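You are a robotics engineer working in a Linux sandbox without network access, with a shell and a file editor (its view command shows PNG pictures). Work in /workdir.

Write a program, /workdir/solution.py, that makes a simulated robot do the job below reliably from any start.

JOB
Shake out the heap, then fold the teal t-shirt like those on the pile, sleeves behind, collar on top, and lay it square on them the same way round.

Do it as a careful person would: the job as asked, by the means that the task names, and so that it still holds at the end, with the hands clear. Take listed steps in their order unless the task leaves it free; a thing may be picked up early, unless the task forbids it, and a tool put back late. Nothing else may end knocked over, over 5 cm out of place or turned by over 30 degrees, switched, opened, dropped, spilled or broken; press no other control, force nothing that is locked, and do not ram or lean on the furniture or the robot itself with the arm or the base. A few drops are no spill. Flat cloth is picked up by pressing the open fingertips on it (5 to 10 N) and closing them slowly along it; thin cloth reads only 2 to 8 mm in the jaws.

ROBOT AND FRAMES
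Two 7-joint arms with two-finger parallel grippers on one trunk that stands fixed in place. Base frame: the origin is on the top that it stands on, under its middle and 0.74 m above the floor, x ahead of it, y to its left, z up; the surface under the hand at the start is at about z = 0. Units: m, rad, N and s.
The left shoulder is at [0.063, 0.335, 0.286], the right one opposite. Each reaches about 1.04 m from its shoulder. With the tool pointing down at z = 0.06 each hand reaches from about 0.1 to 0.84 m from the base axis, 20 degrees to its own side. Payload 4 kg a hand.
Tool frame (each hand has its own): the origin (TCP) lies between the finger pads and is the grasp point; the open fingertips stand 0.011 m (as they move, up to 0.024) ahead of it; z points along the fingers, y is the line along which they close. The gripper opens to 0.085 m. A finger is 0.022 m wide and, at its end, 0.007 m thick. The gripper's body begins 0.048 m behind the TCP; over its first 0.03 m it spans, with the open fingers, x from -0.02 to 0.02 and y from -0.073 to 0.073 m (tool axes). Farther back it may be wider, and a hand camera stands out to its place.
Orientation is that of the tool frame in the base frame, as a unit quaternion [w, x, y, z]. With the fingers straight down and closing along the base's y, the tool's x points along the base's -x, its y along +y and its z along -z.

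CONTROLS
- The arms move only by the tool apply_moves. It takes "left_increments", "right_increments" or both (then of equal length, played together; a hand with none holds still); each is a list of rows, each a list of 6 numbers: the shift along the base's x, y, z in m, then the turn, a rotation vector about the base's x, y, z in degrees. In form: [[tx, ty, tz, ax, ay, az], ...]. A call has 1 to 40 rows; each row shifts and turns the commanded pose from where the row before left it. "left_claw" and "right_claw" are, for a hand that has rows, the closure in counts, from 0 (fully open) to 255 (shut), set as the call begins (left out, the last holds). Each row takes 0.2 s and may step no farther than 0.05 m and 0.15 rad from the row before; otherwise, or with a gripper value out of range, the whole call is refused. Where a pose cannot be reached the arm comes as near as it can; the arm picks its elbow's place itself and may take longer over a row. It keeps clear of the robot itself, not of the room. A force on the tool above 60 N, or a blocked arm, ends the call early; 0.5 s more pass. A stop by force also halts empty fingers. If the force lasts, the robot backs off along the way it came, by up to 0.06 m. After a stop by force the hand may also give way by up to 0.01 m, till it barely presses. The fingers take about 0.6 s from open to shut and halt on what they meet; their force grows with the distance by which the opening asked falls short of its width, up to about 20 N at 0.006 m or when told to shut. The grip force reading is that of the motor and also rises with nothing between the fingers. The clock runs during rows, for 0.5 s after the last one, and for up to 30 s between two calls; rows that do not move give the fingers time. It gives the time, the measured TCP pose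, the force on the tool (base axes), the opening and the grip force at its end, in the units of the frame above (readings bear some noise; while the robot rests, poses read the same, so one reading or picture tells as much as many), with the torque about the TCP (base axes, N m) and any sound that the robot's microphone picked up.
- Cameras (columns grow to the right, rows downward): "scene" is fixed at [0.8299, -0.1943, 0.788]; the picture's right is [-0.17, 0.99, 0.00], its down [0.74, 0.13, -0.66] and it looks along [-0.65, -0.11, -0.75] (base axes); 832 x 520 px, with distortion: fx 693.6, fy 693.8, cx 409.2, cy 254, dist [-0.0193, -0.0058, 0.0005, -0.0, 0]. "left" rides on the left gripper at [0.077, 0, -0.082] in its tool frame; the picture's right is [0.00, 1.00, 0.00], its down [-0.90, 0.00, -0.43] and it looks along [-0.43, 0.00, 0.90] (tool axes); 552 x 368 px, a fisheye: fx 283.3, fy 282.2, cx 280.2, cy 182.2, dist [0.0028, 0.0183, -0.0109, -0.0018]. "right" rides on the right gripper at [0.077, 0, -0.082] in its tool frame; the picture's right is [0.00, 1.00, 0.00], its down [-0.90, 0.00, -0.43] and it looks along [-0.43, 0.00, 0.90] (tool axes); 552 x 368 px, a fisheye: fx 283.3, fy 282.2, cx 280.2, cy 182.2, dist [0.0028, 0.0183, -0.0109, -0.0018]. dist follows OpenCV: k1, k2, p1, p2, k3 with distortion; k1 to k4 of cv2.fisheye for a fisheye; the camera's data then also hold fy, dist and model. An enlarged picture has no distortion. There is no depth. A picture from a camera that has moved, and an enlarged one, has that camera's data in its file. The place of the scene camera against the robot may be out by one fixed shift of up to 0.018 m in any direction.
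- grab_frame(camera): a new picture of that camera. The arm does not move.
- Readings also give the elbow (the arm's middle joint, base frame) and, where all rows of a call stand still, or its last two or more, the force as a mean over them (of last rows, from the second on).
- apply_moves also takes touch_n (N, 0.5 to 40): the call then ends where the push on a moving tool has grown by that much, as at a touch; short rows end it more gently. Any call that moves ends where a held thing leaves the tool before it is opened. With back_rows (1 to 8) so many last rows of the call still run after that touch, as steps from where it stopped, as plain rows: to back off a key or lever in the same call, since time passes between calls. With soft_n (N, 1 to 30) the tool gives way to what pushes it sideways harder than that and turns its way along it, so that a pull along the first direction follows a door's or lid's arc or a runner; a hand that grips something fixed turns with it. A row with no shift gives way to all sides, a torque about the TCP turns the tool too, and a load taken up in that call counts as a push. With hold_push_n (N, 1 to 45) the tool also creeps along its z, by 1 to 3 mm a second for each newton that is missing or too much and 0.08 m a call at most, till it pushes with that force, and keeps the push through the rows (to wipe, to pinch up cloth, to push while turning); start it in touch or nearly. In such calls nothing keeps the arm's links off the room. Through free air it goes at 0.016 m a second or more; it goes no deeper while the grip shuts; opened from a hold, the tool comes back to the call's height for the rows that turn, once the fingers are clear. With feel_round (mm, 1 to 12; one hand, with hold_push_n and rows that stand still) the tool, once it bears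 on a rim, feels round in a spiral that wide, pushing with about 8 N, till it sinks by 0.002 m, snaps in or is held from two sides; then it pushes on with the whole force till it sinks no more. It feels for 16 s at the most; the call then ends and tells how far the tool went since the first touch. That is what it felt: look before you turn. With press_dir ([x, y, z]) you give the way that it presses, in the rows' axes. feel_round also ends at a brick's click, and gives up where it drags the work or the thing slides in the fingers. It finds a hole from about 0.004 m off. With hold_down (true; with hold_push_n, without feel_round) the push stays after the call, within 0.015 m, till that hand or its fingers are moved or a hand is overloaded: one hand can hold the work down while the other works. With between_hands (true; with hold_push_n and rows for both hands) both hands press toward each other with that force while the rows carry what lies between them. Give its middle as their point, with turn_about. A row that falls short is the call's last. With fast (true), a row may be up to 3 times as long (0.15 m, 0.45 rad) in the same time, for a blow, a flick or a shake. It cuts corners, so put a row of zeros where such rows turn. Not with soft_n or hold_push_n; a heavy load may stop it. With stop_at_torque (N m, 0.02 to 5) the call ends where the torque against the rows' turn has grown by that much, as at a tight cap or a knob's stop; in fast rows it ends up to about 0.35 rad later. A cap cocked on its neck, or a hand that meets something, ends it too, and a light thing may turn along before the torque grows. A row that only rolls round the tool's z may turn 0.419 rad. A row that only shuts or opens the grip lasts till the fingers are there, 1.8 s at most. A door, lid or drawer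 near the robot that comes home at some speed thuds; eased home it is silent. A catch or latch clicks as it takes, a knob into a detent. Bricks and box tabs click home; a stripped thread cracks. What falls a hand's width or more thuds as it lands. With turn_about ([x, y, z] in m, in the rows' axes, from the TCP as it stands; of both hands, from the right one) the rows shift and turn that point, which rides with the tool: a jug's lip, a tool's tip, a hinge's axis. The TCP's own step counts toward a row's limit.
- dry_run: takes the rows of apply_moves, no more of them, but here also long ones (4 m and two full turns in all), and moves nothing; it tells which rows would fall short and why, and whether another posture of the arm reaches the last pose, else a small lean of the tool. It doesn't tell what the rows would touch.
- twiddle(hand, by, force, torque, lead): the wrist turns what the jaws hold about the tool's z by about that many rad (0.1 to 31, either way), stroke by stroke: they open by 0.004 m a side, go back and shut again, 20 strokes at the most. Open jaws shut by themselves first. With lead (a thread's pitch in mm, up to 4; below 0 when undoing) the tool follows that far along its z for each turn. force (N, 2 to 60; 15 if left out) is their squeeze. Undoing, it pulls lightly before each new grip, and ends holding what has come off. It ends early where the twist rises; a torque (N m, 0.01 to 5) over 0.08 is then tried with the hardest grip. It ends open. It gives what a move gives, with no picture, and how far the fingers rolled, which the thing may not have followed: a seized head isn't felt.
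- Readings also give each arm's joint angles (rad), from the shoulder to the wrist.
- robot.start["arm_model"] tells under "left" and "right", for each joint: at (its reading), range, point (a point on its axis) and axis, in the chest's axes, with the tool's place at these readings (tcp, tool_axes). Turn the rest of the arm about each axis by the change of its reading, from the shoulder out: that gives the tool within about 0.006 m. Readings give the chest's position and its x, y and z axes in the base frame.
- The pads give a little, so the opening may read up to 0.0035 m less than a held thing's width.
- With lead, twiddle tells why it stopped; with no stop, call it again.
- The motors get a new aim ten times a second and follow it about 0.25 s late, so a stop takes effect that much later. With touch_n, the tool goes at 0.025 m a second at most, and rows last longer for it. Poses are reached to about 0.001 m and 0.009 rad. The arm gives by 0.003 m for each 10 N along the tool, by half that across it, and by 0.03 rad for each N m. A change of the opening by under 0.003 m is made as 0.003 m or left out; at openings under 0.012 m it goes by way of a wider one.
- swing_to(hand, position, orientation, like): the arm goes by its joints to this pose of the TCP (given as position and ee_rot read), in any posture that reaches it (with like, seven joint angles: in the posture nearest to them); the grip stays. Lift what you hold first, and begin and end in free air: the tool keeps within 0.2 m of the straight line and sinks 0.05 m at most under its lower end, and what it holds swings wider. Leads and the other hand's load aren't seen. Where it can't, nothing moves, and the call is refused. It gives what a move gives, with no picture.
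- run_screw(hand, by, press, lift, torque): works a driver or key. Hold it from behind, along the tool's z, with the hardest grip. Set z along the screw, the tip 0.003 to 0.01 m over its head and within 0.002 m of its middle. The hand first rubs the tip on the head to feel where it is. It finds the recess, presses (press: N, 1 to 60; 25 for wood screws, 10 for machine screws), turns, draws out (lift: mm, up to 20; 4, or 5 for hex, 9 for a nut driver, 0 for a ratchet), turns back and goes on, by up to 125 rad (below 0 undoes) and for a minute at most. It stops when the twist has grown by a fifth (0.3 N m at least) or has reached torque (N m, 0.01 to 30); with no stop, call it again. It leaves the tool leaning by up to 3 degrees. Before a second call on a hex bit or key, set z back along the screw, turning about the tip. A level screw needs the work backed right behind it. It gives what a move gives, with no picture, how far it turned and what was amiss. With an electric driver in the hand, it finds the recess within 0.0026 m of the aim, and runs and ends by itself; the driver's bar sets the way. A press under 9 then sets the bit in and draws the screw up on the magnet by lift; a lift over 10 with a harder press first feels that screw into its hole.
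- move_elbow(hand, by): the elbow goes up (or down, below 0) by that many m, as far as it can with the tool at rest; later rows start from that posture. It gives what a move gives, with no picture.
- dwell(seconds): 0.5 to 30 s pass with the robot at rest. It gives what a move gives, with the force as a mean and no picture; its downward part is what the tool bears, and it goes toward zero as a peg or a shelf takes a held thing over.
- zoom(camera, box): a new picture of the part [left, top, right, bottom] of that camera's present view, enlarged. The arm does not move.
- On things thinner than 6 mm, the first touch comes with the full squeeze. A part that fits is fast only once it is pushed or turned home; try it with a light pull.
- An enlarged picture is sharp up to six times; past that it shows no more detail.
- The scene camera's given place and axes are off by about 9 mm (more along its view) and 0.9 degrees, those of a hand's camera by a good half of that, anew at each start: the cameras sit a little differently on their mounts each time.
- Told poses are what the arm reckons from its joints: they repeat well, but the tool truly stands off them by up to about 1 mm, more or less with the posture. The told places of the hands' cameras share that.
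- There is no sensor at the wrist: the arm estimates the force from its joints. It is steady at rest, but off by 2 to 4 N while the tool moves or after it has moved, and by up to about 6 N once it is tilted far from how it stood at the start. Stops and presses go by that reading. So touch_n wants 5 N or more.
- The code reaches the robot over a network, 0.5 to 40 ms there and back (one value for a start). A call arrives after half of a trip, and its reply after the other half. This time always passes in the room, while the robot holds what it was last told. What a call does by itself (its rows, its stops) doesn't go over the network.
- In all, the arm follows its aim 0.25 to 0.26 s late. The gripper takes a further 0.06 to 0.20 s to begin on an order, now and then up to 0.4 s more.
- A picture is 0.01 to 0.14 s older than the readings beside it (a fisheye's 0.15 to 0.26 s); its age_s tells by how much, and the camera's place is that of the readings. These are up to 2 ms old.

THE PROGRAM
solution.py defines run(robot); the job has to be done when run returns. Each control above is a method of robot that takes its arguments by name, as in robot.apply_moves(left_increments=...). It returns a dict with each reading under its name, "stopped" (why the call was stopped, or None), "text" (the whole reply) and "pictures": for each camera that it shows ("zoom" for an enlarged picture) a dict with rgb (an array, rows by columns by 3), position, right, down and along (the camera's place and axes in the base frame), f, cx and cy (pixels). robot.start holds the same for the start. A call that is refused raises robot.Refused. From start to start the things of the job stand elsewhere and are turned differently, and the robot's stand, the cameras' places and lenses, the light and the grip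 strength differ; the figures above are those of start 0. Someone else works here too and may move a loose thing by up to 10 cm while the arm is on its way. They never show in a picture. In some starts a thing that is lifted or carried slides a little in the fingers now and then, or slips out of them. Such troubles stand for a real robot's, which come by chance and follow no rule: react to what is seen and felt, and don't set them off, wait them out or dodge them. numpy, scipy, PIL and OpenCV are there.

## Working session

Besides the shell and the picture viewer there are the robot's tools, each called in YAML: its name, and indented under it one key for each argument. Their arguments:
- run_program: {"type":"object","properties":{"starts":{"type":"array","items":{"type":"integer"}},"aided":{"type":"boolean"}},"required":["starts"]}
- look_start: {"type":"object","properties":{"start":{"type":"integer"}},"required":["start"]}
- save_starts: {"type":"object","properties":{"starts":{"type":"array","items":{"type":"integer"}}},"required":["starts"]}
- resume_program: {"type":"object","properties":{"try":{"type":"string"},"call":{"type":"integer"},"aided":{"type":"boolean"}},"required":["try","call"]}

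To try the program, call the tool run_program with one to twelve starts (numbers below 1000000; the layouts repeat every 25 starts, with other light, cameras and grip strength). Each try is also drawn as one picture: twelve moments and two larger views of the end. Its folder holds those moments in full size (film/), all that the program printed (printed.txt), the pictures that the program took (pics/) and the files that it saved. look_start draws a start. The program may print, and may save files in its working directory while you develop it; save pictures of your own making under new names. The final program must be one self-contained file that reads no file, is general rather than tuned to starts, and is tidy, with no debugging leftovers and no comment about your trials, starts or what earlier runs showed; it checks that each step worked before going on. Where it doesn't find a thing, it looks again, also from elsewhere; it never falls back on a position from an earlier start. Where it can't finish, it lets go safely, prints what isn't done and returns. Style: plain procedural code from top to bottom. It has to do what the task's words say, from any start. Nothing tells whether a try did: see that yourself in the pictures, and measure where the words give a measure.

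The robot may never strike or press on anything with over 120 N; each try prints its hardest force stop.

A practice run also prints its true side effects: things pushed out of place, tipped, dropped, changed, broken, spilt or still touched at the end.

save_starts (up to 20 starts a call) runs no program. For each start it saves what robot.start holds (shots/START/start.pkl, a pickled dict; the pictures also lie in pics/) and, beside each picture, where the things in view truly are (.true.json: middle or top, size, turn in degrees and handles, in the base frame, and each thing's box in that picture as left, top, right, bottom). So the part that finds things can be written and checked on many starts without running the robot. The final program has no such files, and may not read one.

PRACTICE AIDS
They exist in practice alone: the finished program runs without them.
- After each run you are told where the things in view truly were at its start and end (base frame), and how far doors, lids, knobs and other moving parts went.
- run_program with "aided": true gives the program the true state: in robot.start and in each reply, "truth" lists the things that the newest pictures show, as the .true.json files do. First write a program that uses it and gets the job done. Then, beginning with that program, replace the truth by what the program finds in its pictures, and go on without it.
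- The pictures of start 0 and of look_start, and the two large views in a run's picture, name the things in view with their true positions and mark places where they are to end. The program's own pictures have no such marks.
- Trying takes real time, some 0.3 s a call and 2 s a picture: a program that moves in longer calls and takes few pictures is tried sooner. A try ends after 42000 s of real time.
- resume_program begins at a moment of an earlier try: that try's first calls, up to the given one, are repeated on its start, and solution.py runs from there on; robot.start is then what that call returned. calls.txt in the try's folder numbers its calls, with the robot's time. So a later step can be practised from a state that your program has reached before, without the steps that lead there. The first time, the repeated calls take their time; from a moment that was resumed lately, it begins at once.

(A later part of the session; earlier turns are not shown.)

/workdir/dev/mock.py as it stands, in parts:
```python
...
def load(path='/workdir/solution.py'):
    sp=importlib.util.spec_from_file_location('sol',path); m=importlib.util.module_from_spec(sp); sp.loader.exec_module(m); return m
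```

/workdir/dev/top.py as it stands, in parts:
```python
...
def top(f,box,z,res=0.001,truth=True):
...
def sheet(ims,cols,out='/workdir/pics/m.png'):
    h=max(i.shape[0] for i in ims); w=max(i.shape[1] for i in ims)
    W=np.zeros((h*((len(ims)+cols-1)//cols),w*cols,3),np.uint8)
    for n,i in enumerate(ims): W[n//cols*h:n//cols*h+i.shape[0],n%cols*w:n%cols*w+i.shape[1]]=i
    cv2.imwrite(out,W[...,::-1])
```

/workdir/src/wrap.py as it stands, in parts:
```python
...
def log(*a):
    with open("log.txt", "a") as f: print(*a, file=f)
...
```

```bash
cd /workdir/runs; cat > /workdir/dev/lg.sh <<'EOF'
#!/bin/bash
# compact log
grep -v "new keys" /workdir/runs/$1/log.txt | awk '{k=$0; sub(/^\[[^]]*\]/,"",k); gsub(/F\[[^]]*\]/,"",k); if (k!=p) print; p=k}' | sed -e 's/F\[[^]]*\] //g' -e 's/  */ /g' | cut -c1-${2:-260}
EOF
chmod +x /workdir/dev/lg.sh; /workdir/dev/lg.sh 010_start108 | sed -n '48,70p'; for d in 010_*; do echo == $d; grep -m2 -B1 -E "!! (stopped|.*reach)" $d/log.txt | sed -e 's/F\[[^]]*\] //g' -e 's/  */ /g' | cut -c1-260; done
```

```text
 -> find_pile {'middle': [0.37, 0.1072], 'yaw': -0.6746, 'length': 0.3414, 'width': 0.2863, 'top': 0.0345, 'print': [[0.384, 0.0821], [0.3865, 0.1582]], 'near': -0.04}
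 -> find_half_fold None
 -> find_shoulders {'left': [0.1662, -0.1011, -33.5471], 'right': [0.4404, -0.3947, -70.0714]}
[1063s t=77.9 c45] pinch<fold_in_half | l [ 0.167 -0.101 0.155] g40.3/0 q[ 1.9 0.6 0.8 1.8 -0.5 1. -0.3] | r [ 0.44 -0.393 0.153] g40.1/0 q[-2.5 -0.9 -1.6 1.9 -0.9 1.3 -0.1]
[1092s t=79.8 c46] pinch<fold_in_half | l [ 0.166 -0.101 0.037] g40.3/0 q[ 1.8 0.8 0.7 1.9 -0.7 0.7 -0.1] | r [ 0.44 -0.394 0.036] g40.1/0 q[-2.6 -1. -1.9 2. -1.2 1.1 0.1]
[1110s t=80.7 c47] pinch<fold_in_half | l [ 0.166 -0.103 0.027] g41.3/2 q[ 1.7 0.8 0.6 1.9 -0.7 0.7 -0.1] | r [ 0.441 -0.394 0.025] g40.3/2 q[-2.6 -1.1 -1.9 2. -1.2 1.1 0.1]
[1140s t=82.0 c48] pinch<fold_in_half | l [ 0.166 -0.104 0.029] g4.8/13 q[ 1.7 0.8 0.6 1.9 -0.7 0.7 -0.1] | r [ 0.44 -0.394 0.026] g3.1/43 q[-2.6 -1.1 -1.9 2. -1.2 1.1 0.1]
[1179s t=83.7 c49] fold_in_half<next_step | l [ 0.178 -0.11 0.263] g4.3/12 q[ 1.9 0.5 0.9 1.6 -0.4 1.3 -0.3] | r [ 0.421 -0.42 0.279] g3.1/43 q[-2.4 -0.7 -1.4 1.8 -0.7 1.5 -0.2]
 !! left hand out of reach, approached as far as the arm can row 5 (row 5: the arm would meet the other arm; short by 0.018 m and 0.035 rad)
[1199s t=84.8 c50] set_jaws<let_go | l [ 0.178 -0.11 0.262] g4.3/12 q[ 1.9 0.5 0.9 1.6 -0.4 1.3 -0.3] | r [ 0.421 -0.42 0.279] g40.1/0 q[-2.4 -0.7 -1.4 1.8 -0.7 1.5 -0.2]
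[1211s t=85.6 c51] let_go<next_step | l [ 0.178 -0.11 0.263] g4.3/13 q[ 1.9 0.5 0.9 1.6 -0.4 1.3 -0.3] | r [ 0.421 -0.42 0.279] g40.1/0 q[-2.4 -0.7 -1.5 1.7 -0.7 1.5 -0.2]
[1239s t=87.2 c52] shake<shake_out | l [ 0.179 -0.109 0.263] g4.3/12 q[ 1.9 0.4 0.8 1.6 -0.3 1.2 -0. ] | r [ 0.342 -0.614 0.308] g40.1/0 q[-3.1 -0.7 -1.5 1.6 -0.7 1.6 0.1]
 !! right hand out of reach, approached as far as the arm can row 4 (row 4: joint 1 at its end (1 is at the shoulder); short by 0.02 m and 0.017 rad)
[1252s t=88.0 c53] shake<shake_out | l [ 0.179 -0.108 0.262] g4.3/13 q[ 1.9 0.4 0.8 1.6 -0.3 1.2 -0. ] | r [ 0.344 -0.614 0.309] g40.1/0 q[-3.1 -0.7 -1.5 1.6 -0.7 1.6 0.1]
 !! right hand out of reach, approached as far as the arm can row 1 (row 1: joint 1 at its end (1 is at the shoulder); short by 0.031 m and 0.035 rad)
[1269s t=89.0 c54] shake<shake_out | l [ 0.179 -0.108 0.262] g4.3/12 q[ 1.9 0.4 0.8 1.6 -0.3 1.2 -0. ] | r [ 0.343 -0.616 0.31 ] g40.1/0 q[-3.1 -0.7 -1.5 1.6 -0.7 1.6 0.1]
 !! right hand out of reach, approached as far as the arm can row 1 (row 1: joint 1 at its end (1 is at the shoulder); short by 0.031 m and 0.035 rad)
[1281s t=89.8 c55] shake<shake_out | l [ 0.179 -0.108 0.262] g4.3/12 q[ 1.9 0.4 0.8 1.6 -0.3 1.2 0. ] | r [ 0.344 -0.617 0.31 ] g40.1/0 q[-3.1 -0.7 -1.5 1.6 -0.7 1.6 0.1]
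 !! right hand out of reach, approached as far as the arm can row 1 (row 1: joint 1 at its end (1 is at the shoulder); short by 0.031 m and 0.035 rad)
[1293s t=90.6 c56] shake<shake_out | l [ 0.179 -0.108 0.263] g4.3/12 q[ 1.9 0.4 0.8 1.6 -0.3 1.2 0. ] | r [ 0.344 -0.618 0.311] g40.1/0 q[-3.1 -0.7 -1.5 1.6 -0.7 1.6 0.1]
 !! right hand out of reach, approached as far as the arm can row 1 (row 1: joint 1 at its end (1 is at the shoulder); short by 0.031 m and 0.035 rad)
[1307s t=91.4 c57] shake<shake_out | l [ 0.178 -0.109 0.262] g4.3/12 q[ 1.9 0.4 0.8 1.6 -0.3 1.2 0. ] | r [ 0.344 -0.619 0.311] g40.1/0 q[-3.1 -0.7 -1.5 1.6 -0.7 1.6 0.1]
 !! right hand out of reach, approached as far as the arm can row 1 (row 1: joint 1 at its end (1 is at the shoulder); short by 0.031 m and 0.035 rad)
== 010_start107
== 010_start108
[1179s t=83.7 c49] fold_in_half<next_step | l [ 0.178 -0.11 0.263] g4.3/12 q[ 1.9 0.5 0.9 1.6 -0.4 1.3 -0.3] | r [ 0.421 -0.42 0.279] g3.1/43 q[-2.4 -0.7 -1.4 1.8 -0.7 1.5 -0.2]
 !! left hand out of reach, approached as far as the arm can row 5 (row 5: the arm would meet the other arm; short by 0.018 m and 0.035 rad)
 !! new keys {'left hand out of reach, approached as far as the arm can': 'row 5 (row 5: the arm would meet the other arm; short by 0.018 m and 0.035 rad)'}
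== 010_start109
[1043s t=82.2 c49] fold_in_half<next_step | l [ 0.191 -0.108 0.317] g5.3/24 q[ 1.5 0.3 0.3 1.5 -0.1 1.3 -0. ] | r [ 0.405 -0.438 0.331] g3.1/25 q[-2.4 -0.4 -1.5 1.7 -0.5 1.5 -0.4]
 !! left hand out of reach, approached as far as the arm can row 6 (row 6: the arm would meet the other arm; short by 0.016 m and 0.017 rad)
 !! new keys {'left hand out of reach, approached as far as the arm can': 'row 6 (row 6: the arm would meet the other arm; short by 0.016 m and 0.017 rad)'}
== 010_start112
[1076s t=82.5 c49] fold_in_half<next_step | l [ 0.187 -0.1 0.281] g4.0/25 q[ 2. 0.5 1.1 1.6 -0.4 1.3 0.1] | r [ 0.403 -0.442 0.328] g3.2/24 q[-2.4 -0.6 -1.4 1.7 -0.6 1.5 -0.3]
 !! left hand out of reach, approached as far as the arm can row 6 (row 6: the arm would meet the other arm; short by 0.051 m and 0.087 rad)
 !! new keys {'left hand out of reach, approached as far as the arm can': 'row 6 (row 6: the arm would meet the other arm; short by 0.051 m and 0.087 rad)'}
== 010_start135
[1083s t=81.3 c49] fold_in_half<next_step | l [ 0.191 -0.104 0.301] g4.9/44 q[ 1.9 0.4 0.9 1.5 -0.3 1.3 0. ] | r [ 0.396 -0.451 0.328] g3.0/44 q[-2.4 -0.5 -1.4 1.7 -0.5 1.5 -0.3]
 !! left hand out of reach, approached as far as the arm can row 6 (row 6: the arm would meet the other arm; short by 0.028 m and 0.052 rad)
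 !! new keys {'left hand out of reach, approached as far as the arm can': 'row 6 (row 6: the arm would meet the other arm; short by 0.028 m and 0.052 rad)'}
== 010_start136
[1002s t=79.9 c49] fold_in_half<next_step | l [ 0.181 -0.108 0.288] g4.8/28 q[ 1.9 0.4 0.9 1.5 -0.3 1.3 -0.1] | r [ 0.412 -0.434 0.331] g3.2/29 q[-2.4 -0.5 -1.5 1.6 -0.5 1.5 -0.4]
 !! left hand out of reach, approached as far as the arm can row 6 (row 6: the arm would meet the other arm; short by 0.047 m and 0.087 rad)
 !! new keys {'left hand out of reach, approached as far as the arm can': 'row 6 (row 6: the arm would meet the other arm; short by 0.047 m and 0.087 rad)'}
== 010_start138
[1578s t=124.8 c69] take_lowest_corner<shake_out | l [0.36 0.419 0.324] g85.1/0 q[ 0.8 -0. 1.1 1.8 0. 1.3 0.3] | r [ 0.316 -0.269 0.725] g4.4/20 q[ 0.8 -1. 0.3 2.1 -0.7 0.1 0.4]
 !! stopped stopped in row 5 (right hand): the arm was blocked (forearm on something outside); the commanded pose is now the measured one
--
[1600s t=126.9 c70] stand_clear<run | l [0.36 0.419 0.324] g85.1/0 q[0.8 0. 1.1 1.8 0. 1.3 0.3] | r [ 0.325 -0.262 0.722] g4.4/20 q[ 0.8 -1. 0.4 2.1 -0.7 0.2 0.4]
 !! stopped stopped in row 2 (right hand): the arm was blocked (forearm on something outside); the commanded pose is now the measured one
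== 010_start141
[1731s t=126.5 c68] take_lowest_corner<shake_out | l [0.361 0.42 0.323] g85.3/0 q[ 0.1 0. 0.4 1.8 -0. 1.3 0.3] | r [ 0.318 -0.209 0.811] g5.6/28 q[-0.7 -0.9 -0.1 1.6 -0.9 0.9 0.8]
 !! stopped stopped in row 3 (right hand): the arm was blocked (upper arm on something outside); the commanded pose is now the measured one
== 010_start164
[1139s t=94.3 c59] fold_in_half<next_step | l [ 0.199 -0.11 0.305] g4.4/25 q[ 1.5 0.3 0.4 1.5 -0.1 1.3 -0. ] | r [ 0.411 -0.446 0.33 ] g3.2/25 q[-2.4 -0.5 -1.6 1.6 -0.5 1.5 -0.4]
 !! left hand out of reach, approached as far as the arm can row 6 (row 6: the arm would meet the other arm; short by 0.027 m and 0.035 rad)
 !! new keys {'left hand out of reach, approached as far as the arm can': 'row 6 (row 6: the arm would meet the other arm; short by 0.027 m and 0.035 rad)'}
== 010_start165
== 010_start167
[1120s t=82.3 c49] fold_in_half<next_step | l [ 0.187 -0.105 0.28 ] g4.1/20 q[ 2. 0.5 1. 1.6 -0.4 1.3 0.4] | r [ 0.407 -0.442 0.328] g3.2/21 q[-2.4 -0.5 -1.4 1.7 -0.6 1.5 -0.3]
 !! left hand out of reach, approached as far as the arm can row 6 (row 6: the arm would meet the other arm; short by 0.051 m and 0.035 rad)
 !! new keys {'left hand out of reach, approached as far as the arm can': 'row 6 (row 6: the arm would meet the other arm; short by 0.051 m and 0.035 rad)'}
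== 010_start171
[2s t=2.6 c1] look_down<measure_pile | l [0.409 0.185 0.353] g85.3/0 q[ 0.7 0.2 0.4 1.5 -0.1 1.4 1.3] | r [ 0.366 -0.161 0.379] g85.3/0 q[ 2.8 -0.9 1.1 1.5 0.8 2. 3.1]
 !! right hand out of reach, approached as far as the arm can row 5 (row 5: joint 6, 7 at its end (1 is at the shoulder); short by 0.018 m and 0.122 rad)
[2s t=3.6 c2] look_down<measure_pile | l [0.404 0.208 0.35 ] g85.3/0 q[ 0.7 0.1 0.4 1.6 -0.1 1.4 1.1] | r [ 0.365 -0.159 0.379] g85.3/0 q[ 2.8 -0.9 1.1 1.5 0.8 2. 3.1]
 !! right hand out of reach, approached as far as the arm can row 1 (row 1: joint 6, 7 at its end (1 is at the shoulder); short by 0.025 m and 0.157 rad)
```

```bash
cd /workdir; python3 -c "
import pickle,numpy as np
np.set_printoptions(precision=3,suppress=True,linewidth=200)
s=pickle.load(open('shots/0/start.pkl','rb'))
for h in ('left','right'):
    m=s['arm_model'][h]
    for k,v in m.items(): print(h,k,np.array(v).tolist())
"; cat dev/l1.py | sed -n 1,90p; head -c 1500 runs/010_start108/calls.txt
```

```text
left at [0.5695, 0.74316, -0.14992, 0.81001, 0.10297, 1.59488, 2.46406]
left range [[-3.05433, 3.05433], [-2.19911, 2.19911], [-3.05433, 3.05433], [0.03491, 2.53073], [-3.05433, 3.05433], [-2.04204, 2.04204], [-3.05433, 3.05433]]
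left point [[0.06, 0.33, -0.1283], [0.0629, 0.3345, 0.0], [0.1862, 0.2631, 0.155], [0.3021, 0.1814, 0.3105], [0.4604, 0.0458, 0.316], [0.5428, -0.0207, 0.3185], [0.5427, -0.0205, 0.151]]
left axis [[0.0, 0.0, -1.0], [0.5393, 0.8421, 0.0], [0.5698, -0.3649, 0.7364], [0.6258, 0.7734, -0.101], [0.7786, -0.627, 0.0232], [0.6272, 0.7789, 0.0018], [0.0004, 0.002, -1.0]]
left slides [False, False, False, False, False, False, False]
left tcp [0.5428, -0.0203, 0.009]
left tool_axes [[-1.0, 0.0005, -0.0004], [0.0005, 1.0, 0.002], [0.0004, 0.002, -1.0]]
right at [-0.10961, 0.19059, 0.55659, 1.48493, -0.1028, 1.49645, -2.47627]
right range [[-3.05433, 3.05433], [-2.19911, 2.19911], [-3.05433, 3.05433], [0.03491, 2.53073], [-3.05433, 3.05433], [-2.04204, 2.04204], [-3.05433, 3.05433]]
right point [[0.06, -0.33, -0.1283], [0.0594, -0.3353, 0.0], [0.0983, -0.346, 0.2066], [0.1418, -0.3454, 0.4125], [0.3092, -0.4687, 0.3961], [0.3923, -0.5338, 0.388], [0.3924, -0.5332, 0.2205]]
right axis [[0.0, 0.0, 1.0], [0.1094, 0.994, 0.0], [-0.1883, 0.0207, -0.9819], [0.6085, 0.7872, -0.1001], [-0.7842, 0.6159, 0.076], [0.6178, 0.7863, 0.0023], [0.0, -0.0029, 1.0]]
right slides [False, False, False, False, False, False, False]
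right tcp [0.3924, -0.5328, 0.0785]
right tool_axes [[-1.0, 0.0006, 0.0], [0.0006, 1.0, 0.0029], [0.0, 0.0029, -1.0]]
import time, pickle, os
import numpy as np
import cv2
from scipy.spatial.transform import Rotation as Rot

HANDS = ("left", "right")
S = {}
np.set_printoptions(precision=3, suppress=True, linewidth=200)

def log(*a):
    with open("log.txt", "a") as f: print(*a, file=f)
def V(*a): return np.array(a, float)
def unit(v): return np.asarray(v, float) / (np.linalg.norm(v) + 1e-12)
def rot(axis, deg): return cv2.Rodrigues(np.radians(deg) * unit(axis))[0]
def RZ(d): return rot([0,0,1], d)
def RY(d): return rot([0,1,0], d)
def RX(d): return rot([1,0,0], d)
def rotvec(R): return Rot.from_matrix(R).as_rotvec()
def bearing(v): return np.degrees(np.arctan2(v[1], v[0]))
def tool(yaw, tilt=0, toward=None):
    """camera side toward the bearing yaw; fingers lean by tilt from straight down toward the bearing toward"""
    toward = yaw if toward is None else toward
    return RZ(toward) @ RY(-tilt) @ RZ(yaw - toward) @ np.diag([1.0, -1, -1])
def measured(h):
    r = S["last"]; q = r[h + "_ee_rot"]
    return np.array(r[h + "_position"]), Rot.from_quat([q[1], q[2], q[3], q[0]]).as_matrix()
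def begin(robot):
    S.update(robot=robot, last=robot.start, n=0, t0=time.time(), calls=0)
    S["cmd"] = {h: measured(h) for h in HANDS}
    set_arms(robot.start if "arm_model" in robot.start else pickle.load(open("/workdir/shots/0/start.pkl", "rb")))
def show(tag=""):
    r = S["last"]
    log(f"[{time.time()-S['t0']:.0f}s t={r['t']:.1f} call {S['calls']}] {tag} stop={r['stopped']}")
    for h in HANDS:
        log("   ", h[0], V(*r[h+"_position"]), "F", r[h+"_ft_force"], "gap", r[h+"_finger_gap"], r[h+"_gripper_force"], "q", np.round(r[h+"_joint angles"], 2))
    for k in r:
        if "reach" in k or "short" in k: log("    !!", k, r[k])
def rows_for(ways, speed, turn, ease=True):
    n = max(len(w) for w in ways.values())
    pts = {}
    for h, w in ways.items():
        pts[h] = [S["cmd"][h]]
        for p, R in list(w) + [(None, None)] * (n - len(w)):
            pts[h].append((pts[h][-1][0] if p is None else np.array(p, float), pts[h][-1][1] if R is None else R))
    cost = [max(max(np.linalg.norm(w[i+1][0] - w[i][0]) / (0.2 * speed), np.linalg.norm(rotvec(w[i+1][1] @ w[i][1].T)) / (0.2 * turn)) for w in pts.values()) + 1e-6 for i in range(n)]
    at = np.r_[0, np.cumsum(cost)]
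    k = max(1, int(np.ceil(at[-1] + (1 if ease and at[-1] > 3 else 0) - 1e-3)))
    wgt = np.ones(k)
    if ease and at[-1] > 3: wgt[0] = wgt[-1] = 0.5
    s = np.interp(np.cumsum(wgt) / wgt.sum() * at[-1], at, np.arange(n + 1))
    rows = {}
    for h, w in pts.items():
        rows[h] = []; p0, R0 = w[0]
        for x in s:
            i = min(int(x), n - 1); f = x - i
            p = w[i][0] + f * (w[i+1][0] - w[i][0]); R = cv2.Rodrigues(f * rotvec(w[i+1][1] @ w[i][1].T))[0] @ w[i][1]
            rows[h].append([float(v) for v in np.r_[p - p0, np.degrees(rotvec(R @ R0.T))]]); p0, R0 = p, R
    return rows, {h: w[-1] for h, w in pts.items()}
def go(left=None, right=None, speed=0.245, turn=0.72, ease=True, **kw):
    ways = {h: ([g] if isinstance(g, tuple) else g) for h, g in (("left", left), ("right", right)) if g is not None}
    rows, ends = rows_for(ways, speed, turn, ease)
    if speed > 0.25 or turn > 0.75: kw["fast"] = True
    n = len(next(iter(rows.values())))
    for i in range(0, n, 40):
        r = S["last"] = S["robot"].apply_moves(**{h + "_increments": x[i:i+40] for h, x in rows.items()}, **kw); S["calls"] += 1
        if r["stopped"] or any("reach" in k for k in r):
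            S["cmd"].update({h: measured(h) for h in HANDS}); show("SHORT"); return False
    S["cmd"].update({h: measured(h) for h in ends} if "hold_push_n" in kw else ends)
    return True
def counts(gap): return int(np.clip(round(255 * (1 - gap / 0.085)), 0, 255))
def claws(left=None, right=None, rows=1, **kw):
    a = {}
    for h, g in (("left", left), ("right", right)):
        if g is not None: a[h + "_increments"] = [[0] * 6] * rows; a[h + "_claw"] = counts(g)
    S["last"] = S["robot"].apply_moves(**a, **kw); S["calls"] += 1
def swing(h, p, R, like=None):
    if like is None:
        like, e = ik(h, np.array(p, float), R)
        if e > 0.003: log("ik err", h, p, e, like)
    q = Rot.from_matrix(R).as_quat()
    S["last"] = S["robot"].swing_to(hand=h, position=list(map(float, p)), orientation=[float(q[3]), *map(float, q[:3])], like=list(map(float, like))); S["calls"] += 1
    S["cmd"][h] = (np.array(p, float), R) if not S["last"]["stopped"] else measured(h)
def grab(cam, tag=""):
    r = S["robot"].grab_frame(camera=cam); S["calls"] += 1
    p = r["pictures"][cam]
    S["n"] += 1
    pickle.dump((p, r.get("truth")), open(f"p{S['n']:03d}_{cam}_{tag}.pkl", "wb"))
    cv2.imwrite(f"p{S['n']:03d}_{cam}_{tag}.png", p["rgb"][..., ::-1])
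    for t in r.get("truth") or []:
        if t["name"] == "teal t-shirt":
1 3.8 s apply_moves
2 4.8 s dwell
3 4.9 s grab_frame
4 6.0 s dwell
5 6.0 s grab_frame
6 7.9 s apply_moves
7 8.9 s dwell
8 8.9 s grab_frame
9 11.6 s apply_moves
10 12.6 s dwell
11 12.7 s grab_frame
12 15.3 s apply_moves
13 16.4 s dwell
14 16.4 s grab_frame
15 20.0 s apply_moves
16 21.0 s dwell
17 21.0 s grab_frame
18 22.9 s apply_moves
19 23.9 s dwell
20 23.9 s grab_frame
21 26.8 s apply_moves
22 28.5 s apply_moves
23 29.7 s apply_moves
24 30.8 s apply_moves
25 32.4 s apply_moves
26 36.6 s apply_moves
27 43.6 s apply_moves
28 46.0 s apply_moves
29 49.7 s apply_moves
30 50.7 s dwell
31 50.7 s grab_frame
32 53.7 s apply_moves
33 54.9 s apply_moves
34 56.0 s apply_moves
35 57.4 s apply_moves
36 62.4 s apply_moves
37 62.4 s grab_frame
38 68.5 s apply_moves
39 68.5 s grab_frame
40 69.8 s apply_moves
41 71.0 s apply_moves
42 74.3 s apply_moves
43 75.3 s dwell
44 75.3 s grab_frame
45 77.9 s apply_moves
46 79.8 s apply_moves
47 80.7 s apply_moves
48 82.0 s apply_moves
49 83.7 s apply_moves
50 84.8 s apply_moves
51 85.6 s apply_moves
52 87.2 s apply_moves
53 88.0 s apply_moves
54 89.0 s apply_moves
55 89.8 s apply_moves
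56 90.6 s apply_moves
57 91.4 s apply_moves
58 92.2 s apply_moves
59 93.0 s apply_moves
60 93.8 s apply_moves
61 94.6 s apply_moves
62 95.4 s apply_moves
63 96.2 s apply_moves
64 96.9 s apply_moves
65 97.7 s apply_moves
66 98.5 s apply_moves
67 99.3 s apply_moves
68 100.1 s apply_moves
69 100.8 s apply_moves
70 101.6 s apply_moves
71 102.4 s apply_moves
72 103.2 s apply
```

```bash
cd /workdir; cat dev/mock.py; cat dev/m6.py; cat dev/top.py; ls dev
```

```text
import sys, os, pickle, importlib.util, numpy as np, cv2
from scipy.spatial.transform import Rotation as Rot
sys.path.insert(0,'/workdir/dev')
import emu
class Robot:
    class Refused(Exception): pass
    def __init__(s, start=0, q=None, pics=None):
        s.start=pickle.load(open(f'/workdir/shots/{start}/start.pkl','rb')); emu.set_arms(s.start)
        s.q={h:np.array(q[h] if q else s.start[h+'_joint angles'],float) for h in emu.HANDS}
        s.cmd={h:emu.fk(h,s.q[h])[:2] for h in emu.HANDS}; s.t=0; s.gap={h:0.085 for h in emu.HANDS}; s.pics=pics; s.n=0
        if q: s.start={**s.start,**s.read()}
    def read(s):
        r={'t':s.t,'stopped':None,'text':'','pictures':{}}
        for h in emu.HANDS:
            p,R=emu.fk(h,s.q[h])[:2]; q=Rot.from_matrix(R).as_quat()
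            r.update({h+'_position':list(p),h+'_ee_rot':[q[3],*q[:3]],h+'_ft_force':[0,0,0],h+'_finger_gap':s.gap[h],h+'_gripper_force':0,h+'_joint angles':list(s.q[h])})
        return r
    def apply_moves(s,**k):
        n=max(len(k.get(h+'_increments',[])) for h in emu.HANDS); assert 1<=n<=40
        worst=9; err=0; mx={h:np.zeros(7) for h in emu.HANDS}; f=3 if k.get('fast') else 1
        for h in emu.HANDS:
            if h+'_claw' in k: assert h+'_increments' in k; s.gap[h]=max(0.004,0.085*(1-k[h+'_claw']/255))
        for i in range(n):
            for h in emu.HANDS:
                if h+'_increments' not in k: continue
                r=np.array(k[h+'_increments'][i],float); assert np.linalg.norm(r[:3])<=0.05*f+1e-6 and np.radians(np.linalg.norm(r[3:]))<=0.15*f+1e-6,r
                p,R=s.cmd[h]; s.cmd[h]=(p+r[:3],cv2.Rodrigues(np.radians(r[3:]))[0]@R)
                s.q[h],e=emu.ik(h,*s.cmd[h],s.q[h],12); err=max(err,e); mx[h]=np.maximum(mx[h],np.abs(s.q[h]))
            worst=min(worst,emu.gapof(emu.balls('left',s.q['left']),emu.balls('right',s.q['right'])))
        s.t+=0.2*n+0.5; s.n+=1
        print(f'{s.n:3d} t={s.t:5.1f} rows {n:2d} gap {worst:.3f} err {err:.3f}',*[np.round(s.cmd[h][0],2) for h in emu.HANDS],*[np.round(mx[h],1) for h in emu.HANDS],'<<<<' if worst<0.02 or err>0.004 else '')
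        return s.read()
    def swing_to(s,hand,position,orientation,like=None):
        o=orientation; s.cmd[hand]=(np.array(position),Rot.from_quat([*o[1:],o[0]]).as_matrix())
        s.q[hand],e=emu.ik(hand,*s.cmd[hand],like); s.t+=4; s.n+=1; print(s.n,'swing',hand,np.round(position,2),round(e,3),np.round(s.q[hand],1))
        return s.read()
    def dwell(s,seconds): s.t+=seconds; return s.read()
    def grab_frame(s,camera):
        r=s.read(); p,t=s.pics(s,camera); r['pictures']={camera:p}; r['truth']=t; return r
def load(path='/workdir/solution.py'):
    sp=importlib.util.spec_from_file_location('sol',path); m=importlib.util.module_from_spec(sp); sp.loader.exec_module(m); return m
from mock import *
import inspect
from l1 import ortho, teal
st=int(sys.argv[1]); d=f'/tmp/m_start{st}'; os.makedirs(d,exist_ok=True); os.chdir(d); os.system('rm -f *')
m=load()
def tex(f,z):
    d=pickle.load(open('/workdir/runs/'+f,'rb')); p=d[0] if isinstance(d,tuple) else d
    return ortho(p,-0.1,0.75,-0.9,0.7,z)
pile=tex('004_start0/p001_left_.pkl',0.039); pm=cv2.morphologyEx((teal(pile)>0.05).astype(np.uint8),cv2.MORPH_CLOSE,np.ones((25,25))); pm[:,:420]=0
def table(f):
    t=tex(f,0.004); k=cv2.morphologyEx((teal(t)>0.05).astype(np.uint8),cv2.MORPH_CLOSE,np.ones((3,3))); k[:,415:]=0
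    k=cv2.drawContours(k*0,[max(cv2.findContours(k,0,1)[0],key=cv2.contourArea)],0,1,-1)
    o=np.zeros_like(t); o[:]=(200,195,180); o[334:]=(110,100,90); o[k>0]=t[k>0]; return o
TX={'heap':table('004_start0/p005_right_.pkl'),'diag':table('007_start5/p005_right_diag.pkl'),'tip':np.roll(table('007_start5/p001_right_tip.pkl'),-40,1),'z':np.roll(table('009_start5/p006_right_z.pkl'),15,0)}
TX['z'][334:]=(110,100,90); TX['z'][290:325]=TX['z'][280:315].copy()
rng=np.random.default_rng(st); mount=np.r_[rng.normal(0,0.003,3),rng.normal(0,0.006,3)]; print('true mount',mount.round(4))
state=['heap']
def pics(s,cam):
    if cam=='scene': return s.start['pictures']['scene'],None
    p=dict(s.start['pictures'][cam]); t,R=s.cmd[cam]; a=np.radians(25.5)
    F=np.array([[0,1,0],[-np.cos(a),0,-np.sin(a)],[-np.sin(a),0,np.cos(a)]])@R.T
    p.update(position=t+R@[0.077,0,-0.082],right=F[0],down=F[1],along=F[2])
    u,v=np.meshgrid((np.arange(552)-p['cx'])/p['f'],(np.arange(368)-p['cy'])/p['fy']); r=np.hypot(u,v)+1e-9
    th=np.linspace(0,1.3,200); th=np.interp(r,th*np.polyval(np.r_[p['dist'][::-1],1],th**2),th)
    ray=np.stack([u/r*np.sin(th),v/r*np.sin(th),np.cos(th)],-1)@Rot.from_rotvec(mount[3:]).as_matrix().T@F; o=p['position']+mount[:3]@F
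    def hit(T,z):
        k=(z-o[2])/np.minimum(ray[...,2],-1e-3); q=o+ray*k[...,None]
        return cv2.remap(T,((q[...,1]+0.9)/0.002).astype('f4'),((q[...,0]+0.1)/0.002).astype('f4'),cv2.INTER_LINEAR,borderValue=(90,90,90) if T.ndim==3 else 0)
    names=[x.function for x in inspect.stack(0)]
    if 'fold_in_half' in names: state[0]='z'
    if 'take_lowest_corner' in names: state[0]='diag'
    im=hit(TX['tip' if 'take_lowest_corner' in names else state[0]],0.002); k=hit(pm,0.039)>0; im[k]=hit(pile,0.039)[k]; p['rgb']=im
    return p,None
r=Robot(st%25,None,pics); m.run(r)
os.system('grep -E "\\->|mount" log.txt | cut -c1-230')
import sys,pickle
sys.path.insert(0,'/workdir/dev')
from l1 import *
def top(f,box,z,res=0.001,truth=True):
    p,T=pickle.load(open(f,'rb'))
    im=ortho(p,*box,z=z,res=res)
    im=np.ascontiguousarray(np.clip(255*(im/255.)**0.75,0,255).astype(np.uint8))
    px=lambda q:(int(round((q[1]-box[2])/res)),int(round((q[0]-box[0])/res)))
    for x in np.arange(np.ceil(box[0]*10)/10,box[1],0.1):
        cv2.putText(im,'%.1f'%x,(2,px((x,0))[1]),0,0.4,(255,0,0))
        for y in np.arange(np.ceil(box[2]*10)/10,box[3],0.1):
            cv2.drawMarker(im,px((x,y)),(255,0,0),cv2.MARKER_CROSS,5); cv2.putText(im,'%.1f'%y,(px((0,y))[0],12),0,0.4,(255,0,0))
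    for t in (T or []) if truth else []:
        if 'own_corners' in t:
            for i,q in enumerate(t['own_corners']+[t['neck']]): cv2.putText(im,'hhssn'[i],px(q),0,0.5,(255,255,0)); cv2.circle(im,px(q),2,(255,255,0),-1)
        elif t['centre'][2]>0.02:
            R=RZ(t['yaw'])[:2,:2]
            c=[px(V(*t['centre'][:2])+R@V(a*t['size'][0]/2,b*t['size'][1]/2)) for a,b in((1,1),(1,-1),(-1,-1),(-1,1))]
            cv2.polylines(im,[np.array(c)],True,(255,0,255))
    cv2.putText(im,'/'.join(f.split('/')[-2:])[:-4],(30,im.shape[0]-6),0,0.45,(255,0,0))
    return im
def sheet(ims,cols,out='/workdir/pics/m.png'):
    h=max(i.shape[0] for i in ims); w=max(i.shape[1] for i in ims)
    W=np.zeros((h*((len(ims)+cols-1)//cols),w*cols,3),np.uint8)
    for n,i in enumerate(ims): W[n//cols*h:n//cols*h+i.shape[0],n%cols*w:n%cols*w+i.shape[1]]=i
    cv2.imwrite(out,W[...,::-1])
e1.py
e2.py
e3.py
e4.py
e5.py
emu.py
geo.py
kin0.py
l0.py
l1.py
l2.py
lg.sh
lib0.py
m5.py
m6.py
mock.py
mont.py
plan1.py
top.py
```

```bash
cd /workdir; cat dev/emu.py; python3 - <<'EOF'
import sys,glob; sys.path.insert(0,'dev')
from top import *
ims=[]
for d in sorted(glob.glob('runs/010_*')):
    fs=sorted(glob.glob(d+'/p*_next_step.pkl'))
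    print(d,[f.split('/')[-1][:4] for f in fs])
    sp=sorted(glob.glob(d+'/p*scene_spread.pkl'))
    if not sp: continue
    f=[x for x in fs if x>sp[0]]
    if f: ims.append(top(f[0],(0.05,0.65,-0.85,0.05),0.004,0.002))
sheet(ims,3)
EOF
```

```text
from l2 import *
def balls(h,q):
    p,R,pts,_=fk(h,q)
    out=[]
    def seg(a,b,r,n): out.extend([np.r_[a+(b-a)*t,r] for t in np.linspace(0,1,n)])
    seg(pts[0]*[1,1,0],pts[1],0.05,6); seg(pts[1],pts[3],0.058,9); seg(pts[3],pts[5],0.052,8); seg(pts[5],p-0.10*R[:,2],0.047,6)
    for l,r in (((0,0,-0.05),.025),((0,0.04,-0.06),.025),((0,-0.04,-0.06),.025),((0,0,0),.018),((0.077,0,-0.09),.025),((0.06,0.025,-0.15),.025),((0.06,-0.025,-0.15),.025)):
        out.append(np.r_[p+R@l,r])
    return np.array(out)
def gapof(a,b): return (np.linalg.norm(a[:,None,:3]-b[None,:,:3],axis=2)-a[:,None,3]-b[None,:,3]).min()
def follow(ways,q=None,verbose=True):
    if q is None: q={h:ik(h,V(*w[0][0]),w[0][1])[0] for h,w in ways.items()}
    S['cmd']={h:(V(*w[0][0]),w[0][1]) for h,w in ways.items()}
    n=len(ways['left']); worst=9; err=0; mx={h:np.zeros(7) for h in HANDS}
    for i in range(n):
        rows,ends=rows_for({h:[w[i]] for h,w in ways.items()},0.25,0.7,False)
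        for k in range(len(rows['left'])):
            for h in HANDS:
                p,R=S['cmd'][h]; r=V(*rows[h][k]); p=p+r[:3]; R=cv2.Rodrigues(np.radians(r[3:]))[0]@R; S['cmd'][h]=(p,R)
                q[h],e=ik(h,p,R,q[h],12); err=max(err,e); mx[h]=np.maximum(mx[h],np.abs(q[h]))
            g=gapof(balls('left',q['left']),balls('right',q['right'])); worst=min(worst,g)
        if verbose: print('  ',i,'gap %.3f err %.3f'%(g,err),np.round(q['left'],1),np.round(q['right'],1))
    return round(worst,3),round(err,3),{h:np.round(v,1) for h,v in mx.items()}
set_arms(pickle.load(open('/workdir/shots/0/start.pkl','rb')))
runs/010_start107 []
runs/010_start108 ['p007', 'p011']
runs/010_start109 ['p007', 'p011']
runs/010_start112 ['p007', 'p011']
runs/010_start135 ['p007', 'p011']
runs/010_start136 ['p007', 'p011']
runs/010_start138 ['p007', 'p011', 'p015']
runs/010_start141 ['p007', 'p011', 'p015']
runs/010_start164 ['p007', 'p008', 'p012']
runs/010_start165 ['p007', 'p013', 'p014']
runs/010_start167 ['p007', 'p011']
runs/010_start171 []
```

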